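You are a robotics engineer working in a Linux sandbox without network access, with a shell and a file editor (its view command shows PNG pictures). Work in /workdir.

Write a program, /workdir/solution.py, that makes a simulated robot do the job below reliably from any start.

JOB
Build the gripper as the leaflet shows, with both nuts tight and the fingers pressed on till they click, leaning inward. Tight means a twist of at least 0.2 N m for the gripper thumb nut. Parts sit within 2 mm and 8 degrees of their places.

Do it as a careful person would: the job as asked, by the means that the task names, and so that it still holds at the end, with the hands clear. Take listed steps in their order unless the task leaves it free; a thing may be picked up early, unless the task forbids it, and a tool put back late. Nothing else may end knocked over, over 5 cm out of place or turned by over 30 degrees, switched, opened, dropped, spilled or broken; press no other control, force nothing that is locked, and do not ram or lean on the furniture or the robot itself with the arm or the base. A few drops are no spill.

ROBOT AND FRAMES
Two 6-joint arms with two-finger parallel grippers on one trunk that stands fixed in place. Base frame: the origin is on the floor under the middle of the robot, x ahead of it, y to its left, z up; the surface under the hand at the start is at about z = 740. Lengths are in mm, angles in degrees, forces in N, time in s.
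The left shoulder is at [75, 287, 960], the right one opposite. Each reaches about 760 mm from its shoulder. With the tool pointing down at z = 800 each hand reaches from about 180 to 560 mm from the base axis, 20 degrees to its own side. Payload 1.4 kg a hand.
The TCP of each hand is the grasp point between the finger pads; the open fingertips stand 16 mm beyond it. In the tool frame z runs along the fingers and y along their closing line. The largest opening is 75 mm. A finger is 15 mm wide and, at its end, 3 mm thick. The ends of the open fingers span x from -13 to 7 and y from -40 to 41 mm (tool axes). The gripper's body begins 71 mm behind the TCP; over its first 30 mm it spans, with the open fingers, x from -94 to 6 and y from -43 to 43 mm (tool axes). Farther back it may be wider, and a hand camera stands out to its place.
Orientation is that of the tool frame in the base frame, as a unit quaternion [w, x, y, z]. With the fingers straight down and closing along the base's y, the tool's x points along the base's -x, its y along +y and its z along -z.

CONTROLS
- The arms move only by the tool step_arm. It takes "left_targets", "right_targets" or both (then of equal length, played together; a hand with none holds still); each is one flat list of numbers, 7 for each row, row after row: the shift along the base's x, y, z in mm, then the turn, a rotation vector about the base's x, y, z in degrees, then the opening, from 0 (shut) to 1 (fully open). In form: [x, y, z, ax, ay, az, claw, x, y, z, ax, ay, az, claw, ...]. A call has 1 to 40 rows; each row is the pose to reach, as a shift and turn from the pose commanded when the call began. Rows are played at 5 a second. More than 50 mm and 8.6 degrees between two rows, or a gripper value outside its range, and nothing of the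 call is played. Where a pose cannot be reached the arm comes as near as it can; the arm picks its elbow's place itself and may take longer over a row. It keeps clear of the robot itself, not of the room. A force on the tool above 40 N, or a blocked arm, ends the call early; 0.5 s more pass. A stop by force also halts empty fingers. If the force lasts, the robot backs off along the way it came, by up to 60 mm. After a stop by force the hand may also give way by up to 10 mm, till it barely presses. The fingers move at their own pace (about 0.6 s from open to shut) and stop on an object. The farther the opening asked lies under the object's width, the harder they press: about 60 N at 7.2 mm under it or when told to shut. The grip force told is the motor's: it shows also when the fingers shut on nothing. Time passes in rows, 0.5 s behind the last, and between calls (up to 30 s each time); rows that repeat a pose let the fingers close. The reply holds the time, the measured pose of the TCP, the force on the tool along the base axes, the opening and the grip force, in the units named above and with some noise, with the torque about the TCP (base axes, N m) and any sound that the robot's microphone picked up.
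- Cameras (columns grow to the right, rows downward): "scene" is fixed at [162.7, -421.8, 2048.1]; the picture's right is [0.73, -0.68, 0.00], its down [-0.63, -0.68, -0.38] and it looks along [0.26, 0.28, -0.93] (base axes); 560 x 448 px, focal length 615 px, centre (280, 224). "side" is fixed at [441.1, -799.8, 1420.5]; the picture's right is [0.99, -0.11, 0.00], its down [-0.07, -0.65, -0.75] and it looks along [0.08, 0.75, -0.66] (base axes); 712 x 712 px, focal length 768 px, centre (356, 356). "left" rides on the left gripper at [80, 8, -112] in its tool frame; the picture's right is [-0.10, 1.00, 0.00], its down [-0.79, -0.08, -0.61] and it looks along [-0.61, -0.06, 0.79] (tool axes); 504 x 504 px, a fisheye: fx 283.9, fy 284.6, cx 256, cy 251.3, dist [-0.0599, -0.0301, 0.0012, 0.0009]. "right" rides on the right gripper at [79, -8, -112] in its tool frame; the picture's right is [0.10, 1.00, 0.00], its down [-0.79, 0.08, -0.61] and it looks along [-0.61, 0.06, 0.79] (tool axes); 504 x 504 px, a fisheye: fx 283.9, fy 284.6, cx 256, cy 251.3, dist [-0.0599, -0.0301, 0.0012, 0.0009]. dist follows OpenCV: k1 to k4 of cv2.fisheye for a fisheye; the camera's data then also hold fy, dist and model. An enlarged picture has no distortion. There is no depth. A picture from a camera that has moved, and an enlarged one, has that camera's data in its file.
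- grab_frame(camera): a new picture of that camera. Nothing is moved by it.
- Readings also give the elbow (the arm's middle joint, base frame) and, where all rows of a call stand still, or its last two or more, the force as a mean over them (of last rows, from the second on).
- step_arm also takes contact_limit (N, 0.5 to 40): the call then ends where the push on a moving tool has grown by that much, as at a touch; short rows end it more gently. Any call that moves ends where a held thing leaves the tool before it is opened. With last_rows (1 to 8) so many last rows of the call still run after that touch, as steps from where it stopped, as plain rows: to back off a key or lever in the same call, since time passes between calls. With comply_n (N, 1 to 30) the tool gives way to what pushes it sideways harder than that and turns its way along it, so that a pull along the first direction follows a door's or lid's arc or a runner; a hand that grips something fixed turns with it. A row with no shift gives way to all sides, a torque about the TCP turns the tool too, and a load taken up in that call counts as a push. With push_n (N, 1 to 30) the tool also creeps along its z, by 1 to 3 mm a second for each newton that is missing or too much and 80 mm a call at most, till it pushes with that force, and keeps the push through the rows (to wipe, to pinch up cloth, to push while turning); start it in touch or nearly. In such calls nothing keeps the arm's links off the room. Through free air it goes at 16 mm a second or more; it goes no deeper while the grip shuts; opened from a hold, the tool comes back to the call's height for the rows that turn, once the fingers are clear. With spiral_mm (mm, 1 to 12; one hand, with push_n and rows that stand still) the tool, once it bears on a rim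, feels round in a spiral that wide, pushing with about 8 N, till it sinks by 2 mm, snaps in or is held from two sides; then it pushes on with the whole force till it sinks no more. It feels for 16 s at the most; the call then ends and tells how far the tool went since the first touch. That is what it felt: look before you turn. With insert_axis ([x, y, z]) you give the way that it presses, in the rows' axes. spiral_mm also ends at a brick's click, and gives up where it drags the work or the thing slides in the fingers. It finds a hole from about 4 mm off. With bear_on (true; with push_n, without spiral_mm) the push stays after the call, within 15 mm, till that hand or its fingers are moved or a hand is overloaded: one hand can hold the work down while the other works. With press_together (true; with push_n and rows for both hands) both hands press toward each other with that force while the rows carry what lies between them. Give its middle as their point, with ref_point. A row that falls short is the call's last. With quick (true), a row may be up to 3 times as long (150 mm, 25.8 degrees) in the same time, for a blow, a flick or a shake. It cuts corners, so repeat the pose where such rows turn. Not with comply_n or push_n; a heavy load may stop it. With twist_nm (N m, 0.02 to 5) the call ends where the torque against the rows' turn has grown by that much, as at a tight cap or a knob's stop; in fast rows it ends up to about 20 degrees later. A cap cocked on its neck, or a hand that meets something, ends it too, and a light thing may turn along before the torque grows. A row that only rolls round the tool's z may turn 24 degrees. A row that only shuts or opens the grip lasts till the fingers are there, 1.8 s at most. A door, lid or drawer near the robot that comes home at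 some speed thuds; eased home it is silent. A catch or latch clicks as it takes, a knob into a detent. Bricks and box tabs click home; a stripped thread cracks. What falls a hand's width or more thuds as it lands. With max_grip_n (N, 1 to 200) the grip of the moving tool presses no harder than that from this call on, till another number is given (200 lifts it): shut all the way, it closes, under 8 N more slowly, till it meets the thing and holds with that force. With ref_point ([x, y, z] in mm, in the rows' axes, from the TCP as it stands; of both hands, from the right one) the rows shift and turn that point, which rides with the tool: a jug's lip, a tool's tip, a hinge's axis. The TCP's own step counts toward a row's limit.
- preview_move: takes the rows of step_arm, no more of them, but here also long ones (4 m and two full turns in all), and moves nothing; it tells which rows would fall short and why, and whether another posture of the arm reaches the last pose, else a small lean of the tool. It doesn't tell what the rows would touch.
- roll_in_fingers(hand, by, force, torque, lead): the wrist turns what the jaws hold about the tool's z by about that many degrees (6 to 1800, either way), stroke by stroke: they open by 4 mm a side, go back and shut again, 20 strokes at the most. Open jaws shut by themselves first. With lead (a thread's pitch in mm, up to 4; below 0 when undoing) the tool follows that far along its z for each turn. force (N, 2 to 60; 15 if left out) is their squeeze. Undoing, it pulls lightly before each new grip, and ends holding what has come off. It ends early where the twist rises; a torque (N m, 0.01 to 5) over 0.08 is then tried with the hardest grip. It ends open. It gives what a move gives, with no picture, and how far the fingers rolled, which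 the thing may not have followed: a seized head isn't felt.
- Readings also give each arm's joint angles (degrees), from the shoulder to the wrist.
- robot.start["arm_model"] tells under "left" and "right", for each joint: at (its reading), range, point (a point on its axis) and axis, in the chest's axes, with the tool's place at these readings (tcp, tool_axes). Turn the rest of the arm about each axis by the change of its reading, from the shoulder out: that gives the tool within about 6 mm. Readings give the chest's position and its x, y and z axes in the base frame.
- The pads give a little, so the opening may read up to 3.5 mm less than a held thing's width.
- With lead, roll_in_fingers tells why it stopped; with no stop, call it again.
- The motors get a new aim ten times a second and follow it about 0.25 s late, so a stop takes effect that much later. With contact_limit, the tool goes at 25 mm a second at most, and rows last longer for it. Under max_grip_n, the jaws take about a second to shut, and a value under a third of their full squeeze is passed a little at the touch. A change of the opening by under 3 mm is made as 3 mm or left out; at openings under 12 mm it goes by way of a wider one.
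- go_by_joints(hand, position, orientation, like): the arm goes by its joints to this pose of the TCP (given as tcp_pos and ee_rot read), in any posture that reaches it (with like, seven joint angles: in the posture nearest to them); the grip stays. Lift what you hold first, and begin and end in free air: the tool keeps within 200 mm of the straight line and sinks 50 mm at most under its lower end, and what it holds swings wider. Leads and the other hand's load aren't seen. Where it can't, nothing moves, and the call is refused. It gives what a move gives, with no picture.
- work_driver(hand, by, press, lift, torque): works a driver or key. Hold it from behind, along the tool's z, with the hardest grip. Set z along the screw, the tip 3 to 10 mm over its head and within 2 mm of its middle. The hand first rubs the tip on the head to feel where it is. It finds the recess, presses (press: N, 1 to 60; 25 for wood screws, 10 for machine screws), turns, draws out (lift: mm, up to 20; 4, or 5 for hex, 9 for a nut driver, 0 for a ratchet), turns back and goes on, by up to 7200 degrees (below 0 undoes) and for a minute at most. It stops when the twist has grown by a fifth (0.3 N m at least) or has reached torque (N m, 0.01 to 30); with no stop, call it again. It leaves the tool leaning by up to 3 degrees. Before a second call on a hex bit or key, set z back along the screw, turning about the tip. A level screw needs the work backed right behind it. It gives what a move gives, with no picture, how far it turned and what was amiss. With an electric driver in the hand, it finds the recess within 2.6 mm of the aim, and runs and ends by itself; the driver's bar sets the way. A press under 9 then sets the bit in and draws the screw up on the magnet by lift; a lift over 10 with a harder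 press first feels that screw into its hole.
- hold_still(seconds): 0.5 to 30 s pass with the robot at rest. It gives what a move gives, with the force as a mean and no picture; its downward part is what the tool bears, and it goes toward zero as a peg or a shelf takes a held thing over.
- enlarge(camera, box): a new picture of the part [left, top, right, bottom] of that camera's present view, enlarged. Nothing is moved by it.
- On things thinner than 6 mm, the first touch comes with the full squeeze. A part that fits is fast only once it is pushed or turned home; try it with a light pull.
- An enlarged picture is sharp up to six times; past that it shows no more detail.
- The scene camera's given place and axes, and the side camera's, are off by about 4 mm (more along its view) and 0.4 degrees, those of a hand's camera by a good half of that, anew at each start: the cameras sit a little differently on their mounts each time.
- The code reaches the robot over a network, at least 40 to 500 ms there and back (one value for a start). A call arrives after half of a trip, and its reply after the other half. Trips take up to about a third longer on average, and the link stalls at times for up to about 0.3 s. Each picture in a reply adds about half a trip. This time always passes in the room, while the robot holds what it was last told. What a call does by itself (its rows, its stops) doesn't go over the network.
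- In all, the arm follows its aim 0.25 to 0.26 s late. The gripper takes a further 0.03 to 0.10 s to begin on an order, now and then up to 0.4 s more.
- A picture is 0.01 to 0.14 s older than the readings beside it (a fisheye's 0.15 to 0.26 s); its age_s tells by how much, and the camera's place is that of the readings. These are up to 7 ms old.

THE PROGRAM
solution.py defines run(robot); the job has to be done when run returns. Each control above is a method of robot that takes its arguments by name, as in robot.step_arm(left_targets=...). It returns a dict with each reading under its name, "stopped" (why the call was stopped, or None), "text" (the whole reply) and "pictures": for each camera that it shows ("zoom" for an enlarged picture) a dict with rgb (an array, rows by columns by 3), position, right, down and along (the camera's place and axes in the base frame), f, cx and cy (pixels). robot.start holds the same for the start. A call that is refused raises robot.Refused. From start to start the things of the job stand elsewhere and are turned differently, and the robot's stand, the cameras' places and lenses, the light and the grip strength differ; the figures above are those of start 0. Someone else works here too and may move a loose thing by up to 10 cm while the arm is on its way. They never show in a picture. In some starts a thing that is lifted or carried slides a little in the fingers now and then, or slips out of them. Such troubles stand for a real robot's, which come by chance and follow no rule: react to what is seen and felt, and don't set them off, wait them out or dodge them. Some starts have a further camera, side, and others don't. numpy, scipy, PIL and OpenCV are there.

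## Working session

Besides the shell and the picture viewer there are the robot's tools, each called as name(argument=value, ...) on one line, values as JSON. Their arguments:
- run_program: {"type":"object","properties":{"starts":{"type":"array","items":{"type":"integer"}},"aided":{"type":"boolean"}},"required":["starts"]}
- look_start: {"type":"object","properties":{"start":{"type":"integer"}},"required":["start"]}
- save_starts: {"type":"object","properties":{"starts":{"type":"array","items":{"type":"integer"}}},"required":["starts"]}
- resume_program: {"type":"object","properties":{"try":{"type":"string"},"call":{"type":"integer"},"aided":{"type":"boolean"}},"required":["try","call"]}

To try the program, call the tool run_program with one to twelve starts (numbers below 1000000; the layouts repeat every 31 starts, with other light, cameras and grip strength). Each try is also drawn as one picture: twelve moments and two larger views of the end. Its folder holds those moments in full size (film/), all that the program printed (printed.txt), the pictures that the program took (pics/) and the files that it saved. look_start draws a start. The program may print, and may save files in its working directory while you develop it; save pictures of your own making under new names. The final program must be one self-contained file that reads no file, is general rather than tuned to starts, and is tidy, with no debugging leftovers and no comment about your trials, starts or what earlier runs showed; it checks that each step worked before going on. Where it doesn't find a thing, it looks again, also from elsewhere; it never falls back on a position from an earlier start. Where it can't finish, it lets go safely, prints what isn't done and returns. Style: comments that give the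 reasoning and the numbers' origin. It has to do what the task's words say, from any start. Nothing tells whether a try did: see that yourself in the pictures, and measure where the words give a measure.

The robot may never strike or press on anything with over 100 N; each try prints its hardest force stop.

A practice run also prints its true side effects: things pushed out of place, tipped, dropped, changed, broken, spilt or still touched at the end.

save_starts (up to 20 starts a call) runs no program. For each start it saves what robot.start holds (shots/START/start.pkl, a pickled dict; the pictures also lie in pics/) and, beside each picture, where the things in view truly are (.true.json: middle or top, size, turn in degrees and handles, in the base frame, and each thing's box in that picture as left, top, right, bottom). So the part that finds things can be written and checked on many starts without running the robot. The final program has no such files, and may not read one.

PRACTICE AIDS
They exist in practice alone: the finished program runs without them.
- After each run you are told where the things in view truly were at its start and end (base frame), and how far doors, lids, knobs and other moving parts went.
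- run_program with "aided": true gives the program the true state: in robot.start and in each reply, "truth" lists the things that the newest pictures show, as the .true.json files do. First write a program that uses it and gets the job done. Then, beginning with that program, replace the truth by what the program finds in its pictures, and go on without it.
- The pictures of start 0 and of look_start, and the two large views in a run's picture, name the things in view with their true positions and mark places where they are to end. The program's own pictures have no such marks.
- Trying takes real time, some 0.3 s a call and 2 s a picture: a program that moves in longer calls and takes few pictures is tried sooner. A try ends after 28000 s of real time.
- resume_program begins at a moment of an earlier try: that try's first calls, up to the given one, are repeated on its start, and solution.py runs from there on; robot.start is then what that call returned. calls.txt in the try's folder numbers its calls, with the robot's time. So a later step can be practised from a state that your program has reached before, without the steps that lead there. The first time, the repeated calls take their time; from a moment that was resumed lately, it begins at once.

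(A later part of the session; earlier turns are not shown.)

```bash
cd /workdir && cat src/k_skill.py
```

```text
from j_plan import *
# ---------------------------------------------------------------------------------------------
# Skills: look, pick up, put down, fit in
# ---------------------------------------------------------------------------------------------
LEAST_QUALITY = 0.42      # a part that is there gets 0.46 or more, bare ground under 0.3
HARDEST_GRIP = 200
SLIDING = ("slider", "finger", "tip")
PINION_RADIUS = 12.0      # of its pitch circle
# Where an opening may be, in mm from where it is seen: along the camera's view, and across it.
TRIALS = np.array(list(product(np.linspace(-3, 3, 31), repeat=2)))


def in_axes(place, matrix):
    """A 6 x 6 matrix that is given in the axes of that pose, in the room's axes."""
    axes = carried(pose(turn=place[:3, :3]))
    return axes @ matrix @ axes.T


def corners_of(thing, grow=0.0):
    shape = thing.shape
    return apply(thing.pose, shape.middle + (shape.half + grow) * list(product((-1, 1), repeat=3)))


def doubt_between(scene, arm, thing):
    """One sigma in mm of where the thing is, as the hand's camera sees it."""
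    rates = scene.relation(arm.camera, thing)[1][:3]
    return float(np.sqrt(np.linalg.eigvalsh(rates @ scene.belief.cov @ rates.T)[-1]))


def park(scene, arm):
    """Out to its own side, clear of the other arm's work and of the scene camera's view."""
    if norm(gap(arm.pose, arm.parked)[:3]) > 40:
        travel(scene, arm, arm.parked)


def spot(scene, arm, thing, stray=None, least=0.3):
    """Measures a thing that lies loose."""
    margin = min(3 * doubt_between(scene, arm, thing), 40) + (6 if stray is None else 16)
    picture = arm.zoom(corners_of(thing, margin))
    if not scene.measure(arm.camera, [picture], thing, scene.children(thing), stray, least):
        thing.distrust()
        raise NotSeen(f"the {thing.name} isn't where it was")


def check_grip(scene, arm, thing, picture=None):
    """Measures how the thing lies in the jaws. It can only have slid along the pads."""
    slide = thing.in_own_axes(in_axes(arm.pose, doubts(3, 0.05, 3, 0.3, 6, 0.3)), arm.pose[:3, 3])
    picture = picture or arm.zoom(corners_of(thing, 8))
    if not scene.measure(arm.camera, [picture], thing, stray=slide):
        raise NotSeen(f"the {thing.name} isn't seen in the jaws")


def grip(scene, transfer):
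    arm, thing = transfer.arm, transfer.thing
    park(scene, arm.other)

    def tool():
        return thing.pose @ transfer.alike @ transfer.grasp

    opening = best_opening(tool(), transfer.width, scene.obstacles(thing))[0]
    out = way_out(tool())
    beside = corners_of(thing)[:, 2].max() - lowest(tool(), opening)[0]
    travel(scene, arm, within_reach(arm, shifted(tool(), out * (beside + 22))), opening)
    spot(scene, arm, thing, thing.sliding(6, 8), LEAST_QUALITY)
    # A pitch of the tool lowers one jaw, the more so the wider they are apart.
    margin, give = (opening - transfer.width) / 2, min(3, 70 / transfer.width)
    for height in (beside + 5, 6)[:1 + (beside > 12)]:
        arm.approach(tool(), height, margin / 4, out, give)
        spot(scene, arm, thing)
    arm.approach(tool(), 3, 0.7, out, give)
    if arm.lower(tool(), 11, way=out, give=give):
        is_short = arm.miss(tool(), out)[0] > 1.5
        arm.ease()
        if is_short:
            thing.distrust()
            raise Trouble(f"the jaws didn't get down beside the {thing.name}")
    arm.settle()
    arm.shut(thing.kind.force)
    # The pads square the thing up and centre it; of a lean they may take out any share.
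    held = thing.pose @ transfer.alike
    tool_now = arm.pose
    pinch, axis = apply(held, transfer.pinch), held[:3, :3] @ transfer.axis
    axis = axis * np.sign(axis @ tool_now[:3, 1])
    squaring = np.degrees(np.cross(axis, tool_now[:3, 1])) @ tool_now[:3, :3]
    lean = abs(squaring[0])
    if not -4.5 < arm.width - transfer.width < 1.4 + 0.4 * lean:
        thing.distrust()
        raise Trouble(f"the jaws shut to {arm.width:.1f} mm on the {thing.name}")
    held = turned(held, tool_now[:3, :3] @ (squaring * [0.5, 0, 1]), pinch)
    held = shifted(held, tool_now[:3, 1] * ((tool_now[:3, 3] - pinch) @ tool_now[:3, 1]))
    to_thing = carried(pose(pinch - held[:3, 3], tool_now[:3, :3]))
    thing.hand_over(arm, held, to_thing @ np.diag([1, 0, 1, 0.3, 1, 0]) @ np.linalg.inv(to_thing),
                    to_thing @ doubts(0.25, 0.15, 0.25, 0.4 + lean / 2, 1.0, 0.4) @ to_thing.T)
    arm.held_width, arm.load, arm.point = arm.width, thing.kind.mass, thing.local[:3, 3]


def lift(scene, arm, thing):
    """Straight up till it is free, also of the body's studs."""
    for _ in range(4):
        rise(arm, 30)
        check_grip(scene, arm, thing)
        if thing is scene.body or clearance([(thing.shape, thing.pose)], [(scene.body.shape, scene.body.pose)]) > 4:
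            break


def rise(arm, by):
    start = arm.pose
    out = way_out(start)
    # A rising tool is drawn some 3 mm toward the shoulder, so the first steps are steered.
    for height in (4, 10, 18):
        if height < by:
            tool = shifted(start, out * height)
            arm.nudge(tool, arm.miss(tool, out)[0], out, give=1)
    arm.glide(within_reach(arm, shifted(start, out * by)))


def let_go(arm, opening, height):
    arm.open(opening)
    rise(arm, height)


def release(scene, arm, thing, parent, place, kept, doubt):
    """Lets go of the thing, which comes to rest at that place, and rises clear of it."""
    opening = best_opening(arm.pose, arm.held_width + 1, scene.obstacles(thing))[0]
    beside = corners_of(thing)[:, 2].max() - lowest(arm.pose, opening)[0]
    thing.hand_over(parent, place, kept, doubt)
    let_go(arm, opening, beside + 20)


def resting(thing, place, floor):
    """The pose in which a thing that is let go at this place comes to lie."""
    kind = thing.kind
    ups = np.vstack([(rest @ kind.alike)[:, 2, :3] for rest in kind.rests])
    up = place[:3, :3] @ ups[(ups @ place[2, :3]).argmax()]
    corners = apply(place, thing.shape.corners)
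    foot = corners[corners[:, 2] < corners[:, 2].min() + 0.5].mean(0)
    place = turned(place, unit(np.cross(up, Z)) * angle_between(up, Z), foot)
    return shifted(place, Z * (floor - apply(place, thing.shape.corners)[:, 2].min()))


def set_down(scene, arm, thing, place):
    """On the mat."""
    def tool():
        held = place @ inv(thing.local)
        ends, backs = lowest(held, arm.width + 8)
        under = min(apply(place, thing.shape.corners)[:, 2].min(), ends - 1, backs - 4)
        return shifted(held, Z * (MAT_Z - under))

    travel(scene, arm, shifted(tool(), Z * 25), pace=0.8)
    check_grip(scene, arm, thing)
    arm.approach(tool(), 6, 1.5)
    if not arm.lower(shifted(tool(), 1.5 * Z), 9, play=1):
        arm.lower(shifted(tool(), -6 * Z), 4.5, play=1)
    arm.ease()
    lies = resting(thing, thing.pose, MAT_Z)
    release(scene, arm, thing, None, lies, np.diag([1, 1, 0, 0, 0, 1]), doubts(1, 1, 0.05, 0.05, 0.05, 2))
    spot(scene, arm, thing, thing.sliding(5, 10), LEAST_QUALITY)


def put_aside(scene, arm, thing):
    """On a free spot of the mat, by feel alone: it may not lie in the jaws as it is thought to."""
    lift_by = top_of_body(scene) + 15 - corners_of(thing)[:, 2].min()
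    if thing is not scene.body and norm((thing.pose - scene.body.pose)[:2, 3]) < 170 and lift_by > 0:
        rise(arm, lift_by)
    here = arm.pose
    under = here[2, 3] - min(apply(thing.pose, thing.shape.corners)[:, 2].min(), lowest(here, arm.width + 8)[0])
    tools = np.array([level(*spot, MAT_Z + under, yaw) @ pose(turn=here[:3, :3])
                      for spot in free_spots(scene, thing) for yaw in range(-180, 180, 20)])
    if not len(tools):
        raise Trouble(f"there is no room on the mat for the {thing.name}")
    costs = (arm.strain(tools) + 100 * grazes(scene, thing, tools)
             + [norm(gap(here, tool) * [1, 1, 0, 2, 2, 2]) / 100 for tool in tools])
    tool = tools[costs.argmin()]
    travel(scene, arm, shifted(tool, Z * 35), pace=0.8)
    arm.lower(shifted(tool, -5 * Z), 8, 3, 1.5)
    arm.ease()


def top_of_body(scene):
    return max(corners_of(t)[:, 2].max() for t in (scene.body, *scene.children(scene.body)))


def survey_body(scene, arm):
    """Measures all that is built so far, and then each part that can still move."""
    body = scene.body
    parts = scene.children(body)
    picture = arm.zoom(np.vstack([apply(t.pose, t.shape.corners) for t in (body, *parts)]))
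    if not scene.measure(arm.camera, [picture], body, parts, body.sliding(5, 5), LEAST_QUALITY, loose=0.05):
        body.lose()
        raise NotSeen("the body isn't where it was")
    is_open = all(part.name != "cover" for part in parts)
    for part in parts:
        if part.name in SLIDING or part.name == "pinion" and is_open:
            # A slider that lies bare in its guide gets a quality of 0.57 or more.
            fit = scene.measure(arm.camera, [picture], part, stray=running(scene, part, 2),
                                least=0.5 if is_open else 0.3, loose=0.05)
            if not fit and is_open and part.name == "slider" and fit.count > 150:
                part.lose()
                raise NotSeen("a slider has left its guide")


def running(scene, part, mm):
    """The doubt of a built-in part when the sliders may have run along their guide by so much."""
    way = np.r_[scene.body.pose[:3, 0] @ part.pose[:3, :3] * (part.name in SLIDING), 0, 0,
                np.degrees(1 / PINION_RADIUS) * (part.name == "pinion")]
    return mm ** 2 * np.outer(way, way)


def sight(scene, arm, thing, seat, mouth):
    """Measures the held thing and its mate in one picture. mouth is where they meet."""
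    body, mate = scene.body, seat.mate
    points = np.vstack([corners_of(thing, 4), mouth + 26 * np.array(list(product((-1, 1), repeat=3)))])
    picture = arm.zoom(points)
    check_grip(scene, arm, thing, picture)
    if thing.name == "frame":
        # It hides all of the body but its near end and the stud's top, which shows through the hole.
        ends = [apply(body.pose, [[side * STUD_X, 0, 88], [side * 76, 0, 8]]) for side in (1, -1)]
        picture = arm.zoom(min(ends, key=lambda end: norm(end - arm.camera.pose[:3, 3])))
        scene.measure(arm.camera, [picture], thing)
    scene.measure(arm.camera, [picture], body, scene.children(body), loose=0.1 * (mate is not body))
    if mate is not body:
        mate.blur(running(scene, mate, 0.3))
        scene.measure(arm.camera, [picture], mate)
    if thing.name == "slider":
        pinion = seat.built("pinion")
        scene.measure(arm.camera, [picture], pinion, stray=running(scene, pinion, 0.7))


def line_up(scene, arm, thing, seat):
    """Brings the held thing just over its mate."""
    def tool(height):
        return shifted(seat.pose @ inv(thing.local), Z * height)

    # From beside the seat the held thing hides little, and two lines of sight give the height.
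    entry, aside = seat.entry, unit(tool(0)[:3, 1] * [1, 1, 0])
    aside = min((aside, -aside), key=lambda way: arm.strain(shifted(tool(entry + 30), 55 * way)))
    over = max(top_of_body(scene) - seat.pose[2, 3], entry) + 24
    travel(scene, arm, within_reach(arm, shifted(tool(over), 55 * aside)), pace=0.8)
    survey_body(scene, arm)
    check_grip(scene, arm, thing)
    arm.glide(tool(over))
    for height, within in ((16, 1.5), (7, 0.8)):
        arm.approach(tool(entry - 2), height, within)
        sight(scene, arm, thing, seat, seat.pose[:3, 3] + Z * entry)
    arm.approach(tool(entry - 2), 4.5, 0.5)


def height_after_touch(scene, arm, thing, seat):
    """Looks how far the held thing is over its seat. A touch may have shifted it and the body."""
    thing.blur(thing.in_own_axes(in_axes(arm.pose, doubts(0.4, 0.05, 0.8, 0.3, 1.5, 0.3)), arm.pose[:3, 3]))
    scene.body.blur(scene.body.sliding(0.3, 0.3))
    sight(scene, arm, thing, seat, thing.pose[:3, 3])
    note("touched", thing.name, gap(seat.pose, thing.pose))
    return seat.miss(thing)[2]


def sink(arm, by):
    """Down by so much, or as far as a light push takes it, where the mate guides the held thing."""
    inside = shifted(arm.pose, -Z * by)
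    if not arm.lower(shifted(inside, 2 * Z), 10, 3.5, 0.5, give=0):
        arm.lower(shifted(inside, -4 * Z), 5, play=0.5, give=0)


def slip_in(scene, arm, thing, seat, free):
    """Lowers the lined-up thing with a light push till it is deep enough; the push stays. Where it
    catches it is wiggled. A part that bears on another can't be steered, so if that is no use it is
    lifted a little and tried where the opening is then likeliest."""
    view = thing.pose[:3, 3] - arm.camera.pose[:3, 3]
    axes = unit(np.array([view * [1, 1, 0], np.cross(Z, view)]))
    height, expected, odds = seat.entry, np.zeros(2), np.ones(len(TRIALS))
    for number in range(6):
        trial = TRIALS[np.argmax(odds * np.exp(-0.5 * np.sum(((TRIALS - expected) / [1.1, 0.7]) ** 2, 1)))]
        place = turned(seat.pose, Z * 0.5 * (number > 2) * (-1) ** number, seat.pose[:3, 3])
        tool = shifted(place @ inv(thing.local), trial @ axes + Z * height)
        if number:
            arm.relax(free)
            arm.back_off(tool, 2.5)
            arm.approach(tool, 2, 0.4, give=1.5)
        is_in = not arm.lower(shifted(tool, -min(3.5, height) * Z), 6.5, give=1.5)
        for wiggles in range(3):
            if is_in:
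                sink(arm, seat.miss(thing)[2])
            height = height_after_touch(scene, arm, thing, seat)
            # A loose fit that jams in the jaws near its end drops home once it is let go.
            may_drop = not seat.push and seat.guides(thing) and height < min(10, seat.entry - 6)
            if height < seat.enough or may_drop and number + wiggles:
                return True
            miss = seat.miss(thing)
            sunk = arm.wiggle()
            note("wiggled", thing.name, sunk, seat.miss(thing))
            is_in = sunk > 2
            if not is_in:
                break
        odds *= 1 - 0.8 * np.exp(-np.sum((TRIALS - axes @ miss) ** 2, 1) / 0.6)
        # If it seems to bear on its mate too low, it is nearer to the camera than it seems.
        if -3 < height - seat.entry < 2:
            expected[0] = 0.7 * (height - seat.entry + 0.4) * (view @ axes[0]) / view[2]
    return False


def fit_in(scene, arm, thing, seat):
    """Tells the lead of the joints' aim at which the hand bears on nothing."""
    for _ in range(3):
        if not seat.guides(thing):
            line_up(scene, arm, thing, seat)
        free = arm.lead
        if slip_in(scene, arm, thing, seat, free):
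            return free
        arm.relax(free)
        rise(arm, seat.entry + 20 - seat.miss(thing)[2])
    raise Trouble(f"the {thing.name} doesn't go in")


def press_home(arm, most, has_clicked):
    """Pushes harder and harder, keeping the tool upright, till it clicks or most N are reached."""
    start = arm.pose
    arm.shut(HARDEST_GRIP)
    for _ in range(25):
        was_home = has_clicked()
        arm.nudge(start, 4)
        note("press", arm.force[2], gap(start, arm.pose), arm.width)
        if was_home or arm.force[2] > most:
            break


def note(*words):
    pass
```

```bash
cd /workdir && cat src/m_job.py
```

```text
from l_find import *
# ---------------------------------------------------------------------------------------------
# The job
# ---------------------------------------------------------------------------------------------
BENCH = (320.0, 0.0)      # here both hands reach all of the gripper with their tools upright
SLIDER_X = 26.0           # where the leaflet shows the sliders' posts
THREAD, PITCH = 7.4, 1.25      # a nut rests this far over the cover till its thread takes
FULL_TURN = 360 * THREAD / PITCH + 60      # with what the hand loses to play in its strokes
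# The wrist's friction reads as 0.1 N m, so the 0.2 N m that are asked for are safely passed at this
# reading. Not far beyond it, the whole gripper turns on the mat.
TIGHT = 0.36
SEATED = doubts(0.3, 0.3, 0.2, 0.3, 0.3, 0.5)      # the play of a part in its seat
# The leaflet's steps in their order: the part, how many, what it goes on, its place in the frame of
# that, how far over this place the two first meet, and the most N that it is pressed on with.
STEPS = [("servo", 1, "body", (-10, 0, 16), 24, 0),
         ("spacer", 2, "body", (STUD_X, 0, 40), 48.3, 0),
         ("frame", 1, "body", (0, 0, 52), 36.3, 0),
         ("pinion", 1, "servo", (10, 0, 42), 10.5, 0),
         ("slider", 2, "frame", (0, 0, 6), 10.5, 0),
         ("cover", 1, "body", (0, 0, 68.6), 20.2, 0),
         ("nut", 2, "body", (STUD_X, 0, 74.6 + THREAD), 13.7 - THREAD, 0),
         ("finger", 2, "slider", (0, 0, 18), 12.8, 32),
         ("tip", 2, "finger", (-8, 0, 36), 21, 22)]


class Seat:
    """The place of one part. side tells the body's two ends apart; part is what has been put there."""

    def __init__(self, scene, side, name, mate, offset, entry, push):
        self.scene, self.side, self.name, self.mate_name = scene, side, name, mate
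        self.offset, self.entry, self.push = np.array(offset, float), entry, push
        # From this height a part drops home by itself, or is guided well enough to be pressed on.
        self.enough = entry - 4 if push else min(4.5, entry - 3)
        self.alike, self.part, self.arm, self.has_clicked, self.turned = np.eye(4), None, None, False, 0.0

    def built(self, name, side=1):
        return (self.scene.seats.get((name, side)) or self.scene.seats[name, 1]).part

    @property
    def mate(self):
        return self.scene.body if self.mate_name == "body" else self.built(self.mate_name, self.side)

    @property
    def plain(self):
        body, mate = self.scene.body.pose, self.mate.pose
        if self.mate_name == "body":
            return body @ pose(self.offset * [self.side, 1, 1])
        if self.name == "pinion":
            # Square to the frame, its teeth take the sliders just where they belong.
            return pose(apply(mate, self.offset), self.built("frame").pose[:3, :3])
        if self.name == "slider":
            guide = mate @ level(*self.offset, 180 * (mate[:3, 0] @ body[:3, 0] * self.side < 0))
            gear = inv(guide) @ self.built("pinion").pose
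            # The first one's teeth go between the pinion's; the second has to mirror the first.
            twin = self.built("slider", -self.side)
            out = (gear[0, 3] - (inv(guide) @ twin.pose)[0, 3] if twin
                   else SLIDER_X - PINION_RADIUS * np.radians(wrap(yaw_of(gear), 22.5)))
            return guide @ level(gear[0, 3] + out, 0, 0)
        return mate @ pose(self.offset)

    @property
    def pose(self):
        return self.plain @ self.alike

    @property
    def alikes(self):
        return [alike for alike in KINDS[self.name].alike if alike[2, 2] > 0]

    def miss(self, thing):
        return thing.pose[:3, 3] - self.plain[:3, 3]

    def guides(self, thing):
        """Whether the thing is far enough in to go nowhere else."""
        return norm(self.miss(thing)[:2]) < 2 and self.miss(thing)[2] < self.entry - 3.5


def orient(scene, arm):
    """At first the hand may be 30 mm from where it is read. A wide view of all things ties it to them."""
    tray = scene.trays[arm.side < 0]
    park(scene, arm.other)
    for x, z in ((400, 960), (470, 890)):
        turn = rot(Z * 20 * arm.side * (z < 900)) @ rot(Y * 170)
        travel(scene, arm, within_reach(arm, pose((x, 0.8 * tray.pose[1, 3], z), turn)), MOST_OPENING)
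        if not arm.is_calibrated:
            scene.calibrate_mount(arm)
        if not scene.measure(arm.camera, [arm.shoot()], tray, scene.things, loose=1.0, least=0.2):
            raise NotSeen("the trays aren't seen from the hand")
    if not arm.is_calibrated:
        raise NotSeen(f"the {arm.hand} jaws aren't seen")


def get_ready(scene):
    first = scene.onlookers[0]
    scene.middle = np.mean([place[1, 3] for place in guess_trays(first)])
    for arm in scene.arms:
        # A forearm needs 150 mm from the wall.
        arm.set_park(np.clip(arm.side * scene.middle + 450 - abs(arm.chain.shoulder[1]), 40, 175))
    survey(scene)
    for arm in scene.arms:
        if not arm.is_calibrated:
            scene.calibrate_mount(arm)
        orient(scene, arm)


def bring(scene, name, goals, rise):
    """Gets a loose part into a hand that can take it to one of the goals. Tells the last transfer."""
    things = [thing for thing in scene.children(None) if thing.name == name]
    if not things:
        raise NotSeen(f"no {name} is seen")
    # One that has come to lie on the body has to go first.
    things = [thing for thing in things if corners_of(thing)[:, 2].min() > MAT_Z + 20] or things
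    for _ in range(5):
        transfers = [plan(scene, thing, goals, rise) for thing in things]
        transfer = min(filter(None, transfers), key=lambda transfer: transfer.cost, default=None)
        if transfer is None:
            for thing in things:
                thing.lose()
            raise Trouble(f"neither hand can take the {name}")
        thing, things = transfer.thing, [transfer.thing]
        note("PLAN", thing.name, transfer.arm.hand, "cost", transfer.cost, "width", transfer.width, "goal", transfer.goal, "tilt", tilt_of(thing.pose @ transfer.alike @ transfer.grasp), tilt_of(transfer.place @ transfer.grasp))
        grip(scene, transfer)
        lift(scene, transfer.arm, thing)
        if transfer.goal is not None:
            return transfer
        set_down(scene, transfer.arm, thing, transfer.place)
    raise Trouble(f"the {name} doesn't come to lie as planned")


def fetch_body(scene):
    """Sets it on the bench, if it isn't there and can still be gripped from above."""
    body = scene.body
    is_there = norm(body.pose[:2, 3] - BENCH) < 45 and abs(wrap(yaw_of(body.pose) - 90, 180)) < 50
    goals = [level(*BENCH, MAT_Z, yaw) for yaw in (90, -90)]
    if body.is_lost or not is_there and (not scene.children(body) or plan(scene, body, goals, 10)):
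        transfer = bring(scene, "body", goals, 10)
        set_down(scene, transfer.arm, body, transfer.place)


def take(scene, seat):
    transfer = bring(scene, seat.name, [seat.plain @ alike for alike in seat.alikes], seat.entry)
    seat.arm, seat.alike, seat.has_clicked = transfer.arm, seat.alikes[transfer.goal], False
    mark(scene, "held " + seat.name)
    return transfer.thing


def take_again(scene, seat):
    """Grips the part where it has stuck."""
    thing = seat.part
    transfer = plan(scene, thing, [seat.plain @ alike for alike in seat.alikes], 0)
    if transfer is None:
        raise Trouble(f"neither hand can take the {seat.name}")
    grip(scene, transfer)
    seat.part, seat.arm = None, transfer.arm
    check_grip(scene, seat.arm, thing)
    seat.alike = min(seat.alikes, key=lambda alike: norm(gap(seat.plain @ alike, thing.pose)[3:]))
    return thing


def put_in(scene, seat, thing):
    arm = seat.arm
    arm.heard.clear()

    def has_clicked():
        seat.has_clicked |= any("snap" in line or "click" in line for line in arm.heard)
        return seat.has_clicked

    free = fit_in(scene, arm, thing, seat)
    if seat.push:
        press_home(arm, seat.push, has_clicked)
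        has_clicked()
    arm.relax(free)
    seat.part = thing
    release(scene, arm, thing, scene.body, seat.pose, np.zeros((6, 6)), SEATED)


def look_at_seat(scene, seat, unlike=None):
    """Measures the part in its seat; with unlike, from another side than that tool pose does."""
    arm, thing = seat.arm, seat.part
    if unlike is not None or norm((arm.pose - seat.pose)[:2, 3]) > 50:
        park(scene, arm.other)
        tool = viewpoint(arm, seat.pose[:3, 3], top_of_body(scene) + JAW_END + 22, unlike)
        travel(scene, arm, arm.pose if tool is None else tool, MOST_OPENING)
    survey_body(scene, arm)
    stray = doubts(0.3, 0.3, max(4, seat.entry / 3), 1.5, 1.5, 1.5) + running(scene, thing, 2 * (seat.name in SLIDING))
    picture = arm.zoom(corners_of(thing, 22))
    fit = scene.measure(arm.camera, [picture], thing, stray=stray, least=LEAST_QUALITY)
    if seat.miss(thing)[2] < -1.5:
        # Nothing lies deeper than its seat, so the fit has taken other edges for the part's own.
        thing.hand_over(scene.body, seat.pose, np.zeros((6, 6)), SEATED)
        fit = scene.measure(arm.camera, [picture], thing, least=LEAST_QUALITY)
    return fit


def is_seated(scene, seat):
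    """The job allows 2 mm. One view can't tell a rise from a shift, so a doubtful one gets a second."""
    thing, is_seen = seat.part, False
    for unlike, most in ((None, 1.0), (seat.arm.pose, 1.5)):
        is_seen |= bool(look_at_seat(scene, seat, unlike))
        miss = seat.miss(thing)
        note("BUILT", thing.name, is_seen, gap(seat.pose, thing.pose), seat.has_clicked)
        # A slider may run with the pinion, but the second must not be a tooth (4.7 mm) off the first.
        may_run = seat.name == "slider" and seat.built("slider", -seat.side) is None
        if is_seen and miss[2] < most and norm(miss[:2]) < (4 if may_run else 2.3):
            return True
    if not is_seen:
        seat.part = None
        thing.lose()
        raise NotSeen(f"the {seat.name} isn't seen in its place")
    return False


def build_in(scene, seat):
    if seat.part is None:
        put_in(scene, seat, take(scene, seat))
    for tries_left in (2, 1, 0):
        # A finger that looks home but wasn't heard to click gets one more push.
        if is_seated(scene, seat) and (seat.name != "finger" or seat.has_clicked or tries_left < 2):
            return
        if tries_left:
            thing = take_again(scene, seat)
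            if not seat.guides(thing):
                lift(scene, seat.arm, thing)
            put_in(scene, seat, thing)
    raise Trouble(f"the {seat.name} doesn't sit right")


# ----- the nuts

def nut_grip(seat, yaw, height):
    """The upright tool with its jaws' ends that far over a nut's seat."""
    return level(*seat.plain[:3, 3], yaw) @ pose((PAD_X, 0, height + JAW_END), rot(Y * 180))


def stroke_range(seat):
    """The yaws at the two ends of the longest clockwise stroke that the arm can make there."""
    yaws = np.arange(0, -720, -5.0)
    fine = seat.arm.strain(np.array([nut_grip(seat, yaw, 8) for yaw in yaws])) < 2
    runs = np.split(np.arange(len(yaws)), np.flatnonzero(np.diff(fine)) + 1)
    longest = max(runs, key=lambda run: len(run) * fine[run[0]])
    if not fine[longest[0]] or len(longest) < 12:
        raise Trouble("the hand can't turn the nut there")
    return yaws[longest[0]], max(yaws[longest[-1]], yaws[longest[0]] - 240)


def turn_nut(seat, by, pace=1.0, **options):
    """Clockwise about the stud. Tells if the twist stopped it."""
    arm = seat.arm
    start, count = arm.pose, int(np.ceil(by / (0.9 * ROW_DEGREES * pace)))
    try:
        arm.follow([shifted(turned(start, -Z * angle, seat.plain[:3, 3]), -Z * PITCH * angle / 360)
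                    for angle in np.linspace(0, by, count + 1)[1:]], pace=pace, **options)
    except Stopped:
        return True
    finally:
        seat.turned += wrap(yaw_of(start) - yaw_of(arm.pose) - 130) + 130
    return False


def start_nut(scene, seat):
    """Sets a nut on its stud and gives it the first turn while the push lasts."""
    nut = take(scene, seat)
    first, last = stroke_range(seat)
    seat.alike = min(seat.alikes, key=lambda alike: norm(gap(seat.plain @ alike @ inv(nut.local),
                                                             nut_grip(seat, first - 8, 0))[3:]))
    free = fit_in(scene, seat.arm, nut, seat)
    seat.turned = 0.0
    turn_nut(seat, first - last - 16)
    seat.arm.relax(free)
    seat.part = nut
    nut.hand_over(scene.body, shifted(seat.plain, -0.5 * Z), np.zeros((6, 6)), doubts(0.1, 0.1, 1, 0.3, 0.3, 0.01))


def look_at_nut(scene, seat):
    """Measures the nut and the body, which a tight nut may have dragged round with it."""
    arm, nut, body = seat.arm, seat.part, scene.body
    stud, rest = seat.plain[:3, 3], [thing for thing in scene.children(body) if thing is not nut]
    nut.blur(doubts(0.01, 0.01, 0.5, 0.01, 0.01, 0.01))
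    body.blur(body.sliding(1, 1))
    picture = arm.zoom(corners_of(nut, 25))
    for drag in (0, 10, 10, 10, 10, 10):
        body.nominal = turned(body.nominal, -Z * drag, stud)
        stray = body.in_own_axes(doubts(4, 4, 0.05, 0.05, 0.05, 4), stud)
        if scene.measure(arm.camera, [picture], body, rest, stray, LEAST_QUALITY, loose=0.1):
            break
    else:
        body.lose()
        raise NotSeen("the body isn't seen under the nut")
    # Once it has been seen to go down the thread, it can't have come off.
    is_on = seat.miss(nut)[2] < -1.5
    if not (scene.measure(arm.camera, [picture], nut, stray=doubts(0.01, 0.01, 2, 0.01, 0.01, 0.01)) or is_on):
        seat.part = None
        nut.lose()
        raise NotSeen("the nut isn't seen on its stud")
    # Turns that didn't take it down, as seen within 2 mm, don't count.
    seat.turned = min(seat.turned, 360 * (2 - seat.miss(nut)[2]) / PITCH)


def regrip_nut(scene, seat, first):
    """Opens, swings back to the yaw first, and shuts on the nut again."""
    arm, nut = seat.arm, seat.part
    over = seat.miss(nut)[2] + 16
    if norm((arm.pose - nut.pose)[:2, 3]) > 25:
        park(scene, arm.other)
        travel(scene, arm, nut_grip(seat, first, over + 15), 40)
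    else:
        arm.open(40)
        arm.glide(shifted(arm.pose, Z * 12))
        back = (first + 30 - (yaw_of(arm.pose) - 180)) % 360 - 30
        yaws = np.linspace(first - back, first, int(abs(back) / (1.8 * ROW_DEGREES)) + 2)[1:]
        arm.follow([nut_grip(seat, yaw, over) for yaw in yaws], pace=2)
    look_at_nut(scene, seat)
    arm.approach(nut_grip(seat, first, seat.miss(nut)[2] + 5), 0, 1.5)
    arm.shut(HARDEST_GRIP)
    note("NUT", seat.miss(nut), "body", scene.body.pose[:2, 3], yaw_of(scene.body.pose), arm.width)
    if not 20 < arm.width < 28:
        raise Trouble("the jaws missed the nut")


def tighten(seat):
    """Turns in short steps, and tells the most twist that was read over three of them."""
    free, twists, means = seat.arm.lead, [], []
    while len(twists) < 16 and max(means, default=0) < TIGHT + 0.07 and max(means[:-3], default=0) < TIGHT:
        turn_nut(seat, 3)
        twists.append(seat.arm.twist)
        means.append(sum(twists[-3:]) / 3)
        note("more", seat.turned, seat.arm.twist, seat.arm.force)
    seat.arm.relax(free)
    return max(means)


def run_down(seat, stroke):
    """One stroke down the thread. Tells if the nut may be at its end. A stop comes 0.25 s late, so
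    that is neared slowly; and it isn't passed by much, lest the whole gripper be swung round."""
    fast = np.clip(FULL_TURN - 90 - seat.turned, 0, stroke)
    slow = min(stroke - fast, max(FULL_TURN + 50 - seat.turned - fast, 45))
    is_stopped = any(turn_nut(seat, by, pace, twist_nm=0.25) for by, pace in ((fast, 2), (slow, 0.45)) if by > 5)
    note("stroke", is_stopped, seat.turned, seat.arm.twist, seat.arm.force)
    # A stop before the last turn comes from the arm's own friction.
    return is_stopped and is_down(seat) or seat.turned > FULL_TURN + 30


def is_down(seat):
    return seat.turned > FULL_TURN - 360 or seat.miss(seat.part)[2] < 1.5 - THREAD


def screw_on(scene, seat):
    if seat.part is None:
        start_nut(scene, seat)
    first, last = stroke_range(seat)
    is_snug, enough = False, TIGHT
    for _ in range(int(2 * FULL_TURN / (first - last)) + 4):
        mark(scene, "stroke")
        regrip_nut(scene, seat, first)
        if not is_snug:
            is_snug = run_down(seat, first - last)
        elif tighten(seat) > enough:
            break
        else:
            is_snug, enough = False, max(enough - 0.03, 0.31)
    else:
        raise Trouble("the nut doesn't get tight")
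    let_go(seat.arm, 40, 35)
    look_at_nut(scene, seat)
    note("NUT END", seat.miss(seat.part), seat.turned, "body", scene.body.pose[:2, 3], yaw_of(scene.body.pose))
    if not is_down(seat):
        raise Trouble("the nut is tight before it is down")


# ----- the last look

def centre_fingers(scene, seat):
    """Pressing on may have run the sliders along their guide. The jaws serve as a gauge: they shut
    on the two tips from outside, or open between them, to the width that these should have."""
    arm, body = seat.arm, scene.body
    tips = [seat.built("tip", side) for side in (1, -1)]
    tip_x = SLIDER_X + seat.offset[0]

    def tool(flip, height):
        return body.pose @ level(0, 0, tips[0].local[2, 3] + 26 + height, flip) @ pose(
            (PAD_X, 0, JAW_END), rot(Y * 180))

    flip = min((90, -90), key=lambda flip: arm.strain(tool(flip, 25)))
    for tries_left in (2, 1, 0):
        park(scene, arm.other)
        travel(scene, arm, tool(flip, 25), MOST_OPENING)
        survey_body(scene, arm)
        picture = arm.zoom(np.vstack([corners_of(tip, 15) for tip in tips]))
        for tip in tips:
            tip.blur(running(scene, tip, 1))
            scene.measure(arm.camera, [picture], tip)
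        off = np.mean([abs(tip.local[0, 3]) for tip in tips]) - tip_x
        note("CENTRE", off, [tip.local[:3, 3] for tip in tips])
        if abs(off) < (0.8 if tries_left else 1.5):
            return
        if tries_left:
            # A tip is 13.6 mm thick, and a jaw 3.4 mm where it meets one.
            gauge = 2 * tip_x + 13.6 if off > 0 else 2 * tip_x - 13.6 - 2 * 3.4
            clear = gauge + 2 * off + 6 * np.sign(off)
            arm.open(clear)
            arm.approach(tool(flip, -7), 11, 0.6)
            arm.approach(tool(flip, -7), 0, 0.4)
            arm.open(gauge)
            let_go(arm, gauge + 6 * np.sign(off), 30)
            for part in scene.children(body):
                if part.name in SLIDING:
                    part.nominal = shifted(part.nominal, -X * off * np.sign(part.local[0, 3]))
    raise Trouble("the sliders don't sit at their places")


# ----- when something goes wrong

def clear_hand(scene, arm):
    """Puts down what the hand still holds, opens it and takes it up."""
    for thing in scene.children(arm):
        for _ in range(3):
            try:
                arm.play([arm.aim], rest=3)
                put_aside(scene, arm, thing)
                break
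            except Slipped:
                break
            except Trouble as trouble:
                print(f"  ({trouble})")
        arm.open(arm.held_width + 12 if arm.held_width else arm.opening)
        seats = [seat for seat in scene.seats.values() if seat.name == thing.name and seat.arm is arm
                 and seat.part is None and norm(seat.miss(thing)[:2]) < 3]
        if seats:
            # Right over its seat, it may well have dropped into it.
            seats[0].part = thing
            thing.hand_over(scene.body, seats[0].pose, np.zeros((6, 6)), SEATED)
        else:
            thing.lose()
    if norm(gap(arm.pose, arm.parked)[:3]) > 40:
        let_go(arm, max(arm.opening, arm.width + 12), max(885 - lowest(arm.pose, arm.width)[0], 10))
        if scene.lost and not scene.trays[0].is_lost:
            arm.open(MOST_OPENING)
            search_from_hand(scene, arm)


def insist(scene, step, *arguments):
    """Does a step. After trouble it clears the hands, looks at all things anew and begins again."""
    troubles = (Trouble, scene.robot.Refused)
    for tries_left in range(5, -1, -1):
        try:
            return step(scene, *arguments)
        except troubles as trouble:
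            print(trouble)
            note("TROUBLE", trouble)
            mark(scene, "trouble")
        for remedy in (*(partial(clear_hand, arm=arm) for arm in scene.arms), survey):
            try:
                remedy(scene)
            except troubles as trouble:
                print(f"  ({trouble})")
                note("TROUBLE2", trouble)
    raise Trouble("it failed six times")


def mount(scene, seat):
    search_with_hands(scene)
    fetch_body(scene)
    for other in scene.seats.values():
        if other.part and other.part.parent is not scene.body:
            other.part = None
    for other in takewhile(lambda other: other is not seat, scene.seats.values()):
        if other.part is None:
            build_in(scene, other)
    (screw_on if seat.name == "nut" else build_in)(scene, seat)


def park_both(scene):
    for arm in scene.arms:
        park(scene, arm)


def agenda(scene):
    for name, count, *how in STEPS:
        for side in (1, -1)[:count]:
            scene.seats.setdefault((name, side), Seat(scene, side, name, *how))
    return ([("finding the parts", get_ready)]
            + [(f"{name} {1 + (side < 0)}", mount, seat) for (name, side), seat in scene.seats.items()]
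            + [("centring the sliders", centre_fingers, scene.seats["tip", -1]), ("parking the hands", park_both)])


def work(scene, first=0):
    steps = agenda(scene)
    for number, (label, *step) in list(enumerate(steps))[first:]:
        mark(scene, "step %d %s" % (number, label))
        try:
            insist(scene, *step)
        except Trouble:
            print("Not done:", ", ".join(label for label, *_ in steps[number:-1]))
            return
    print("The gripper is built.")


def mark(scene, label):
    pass
```

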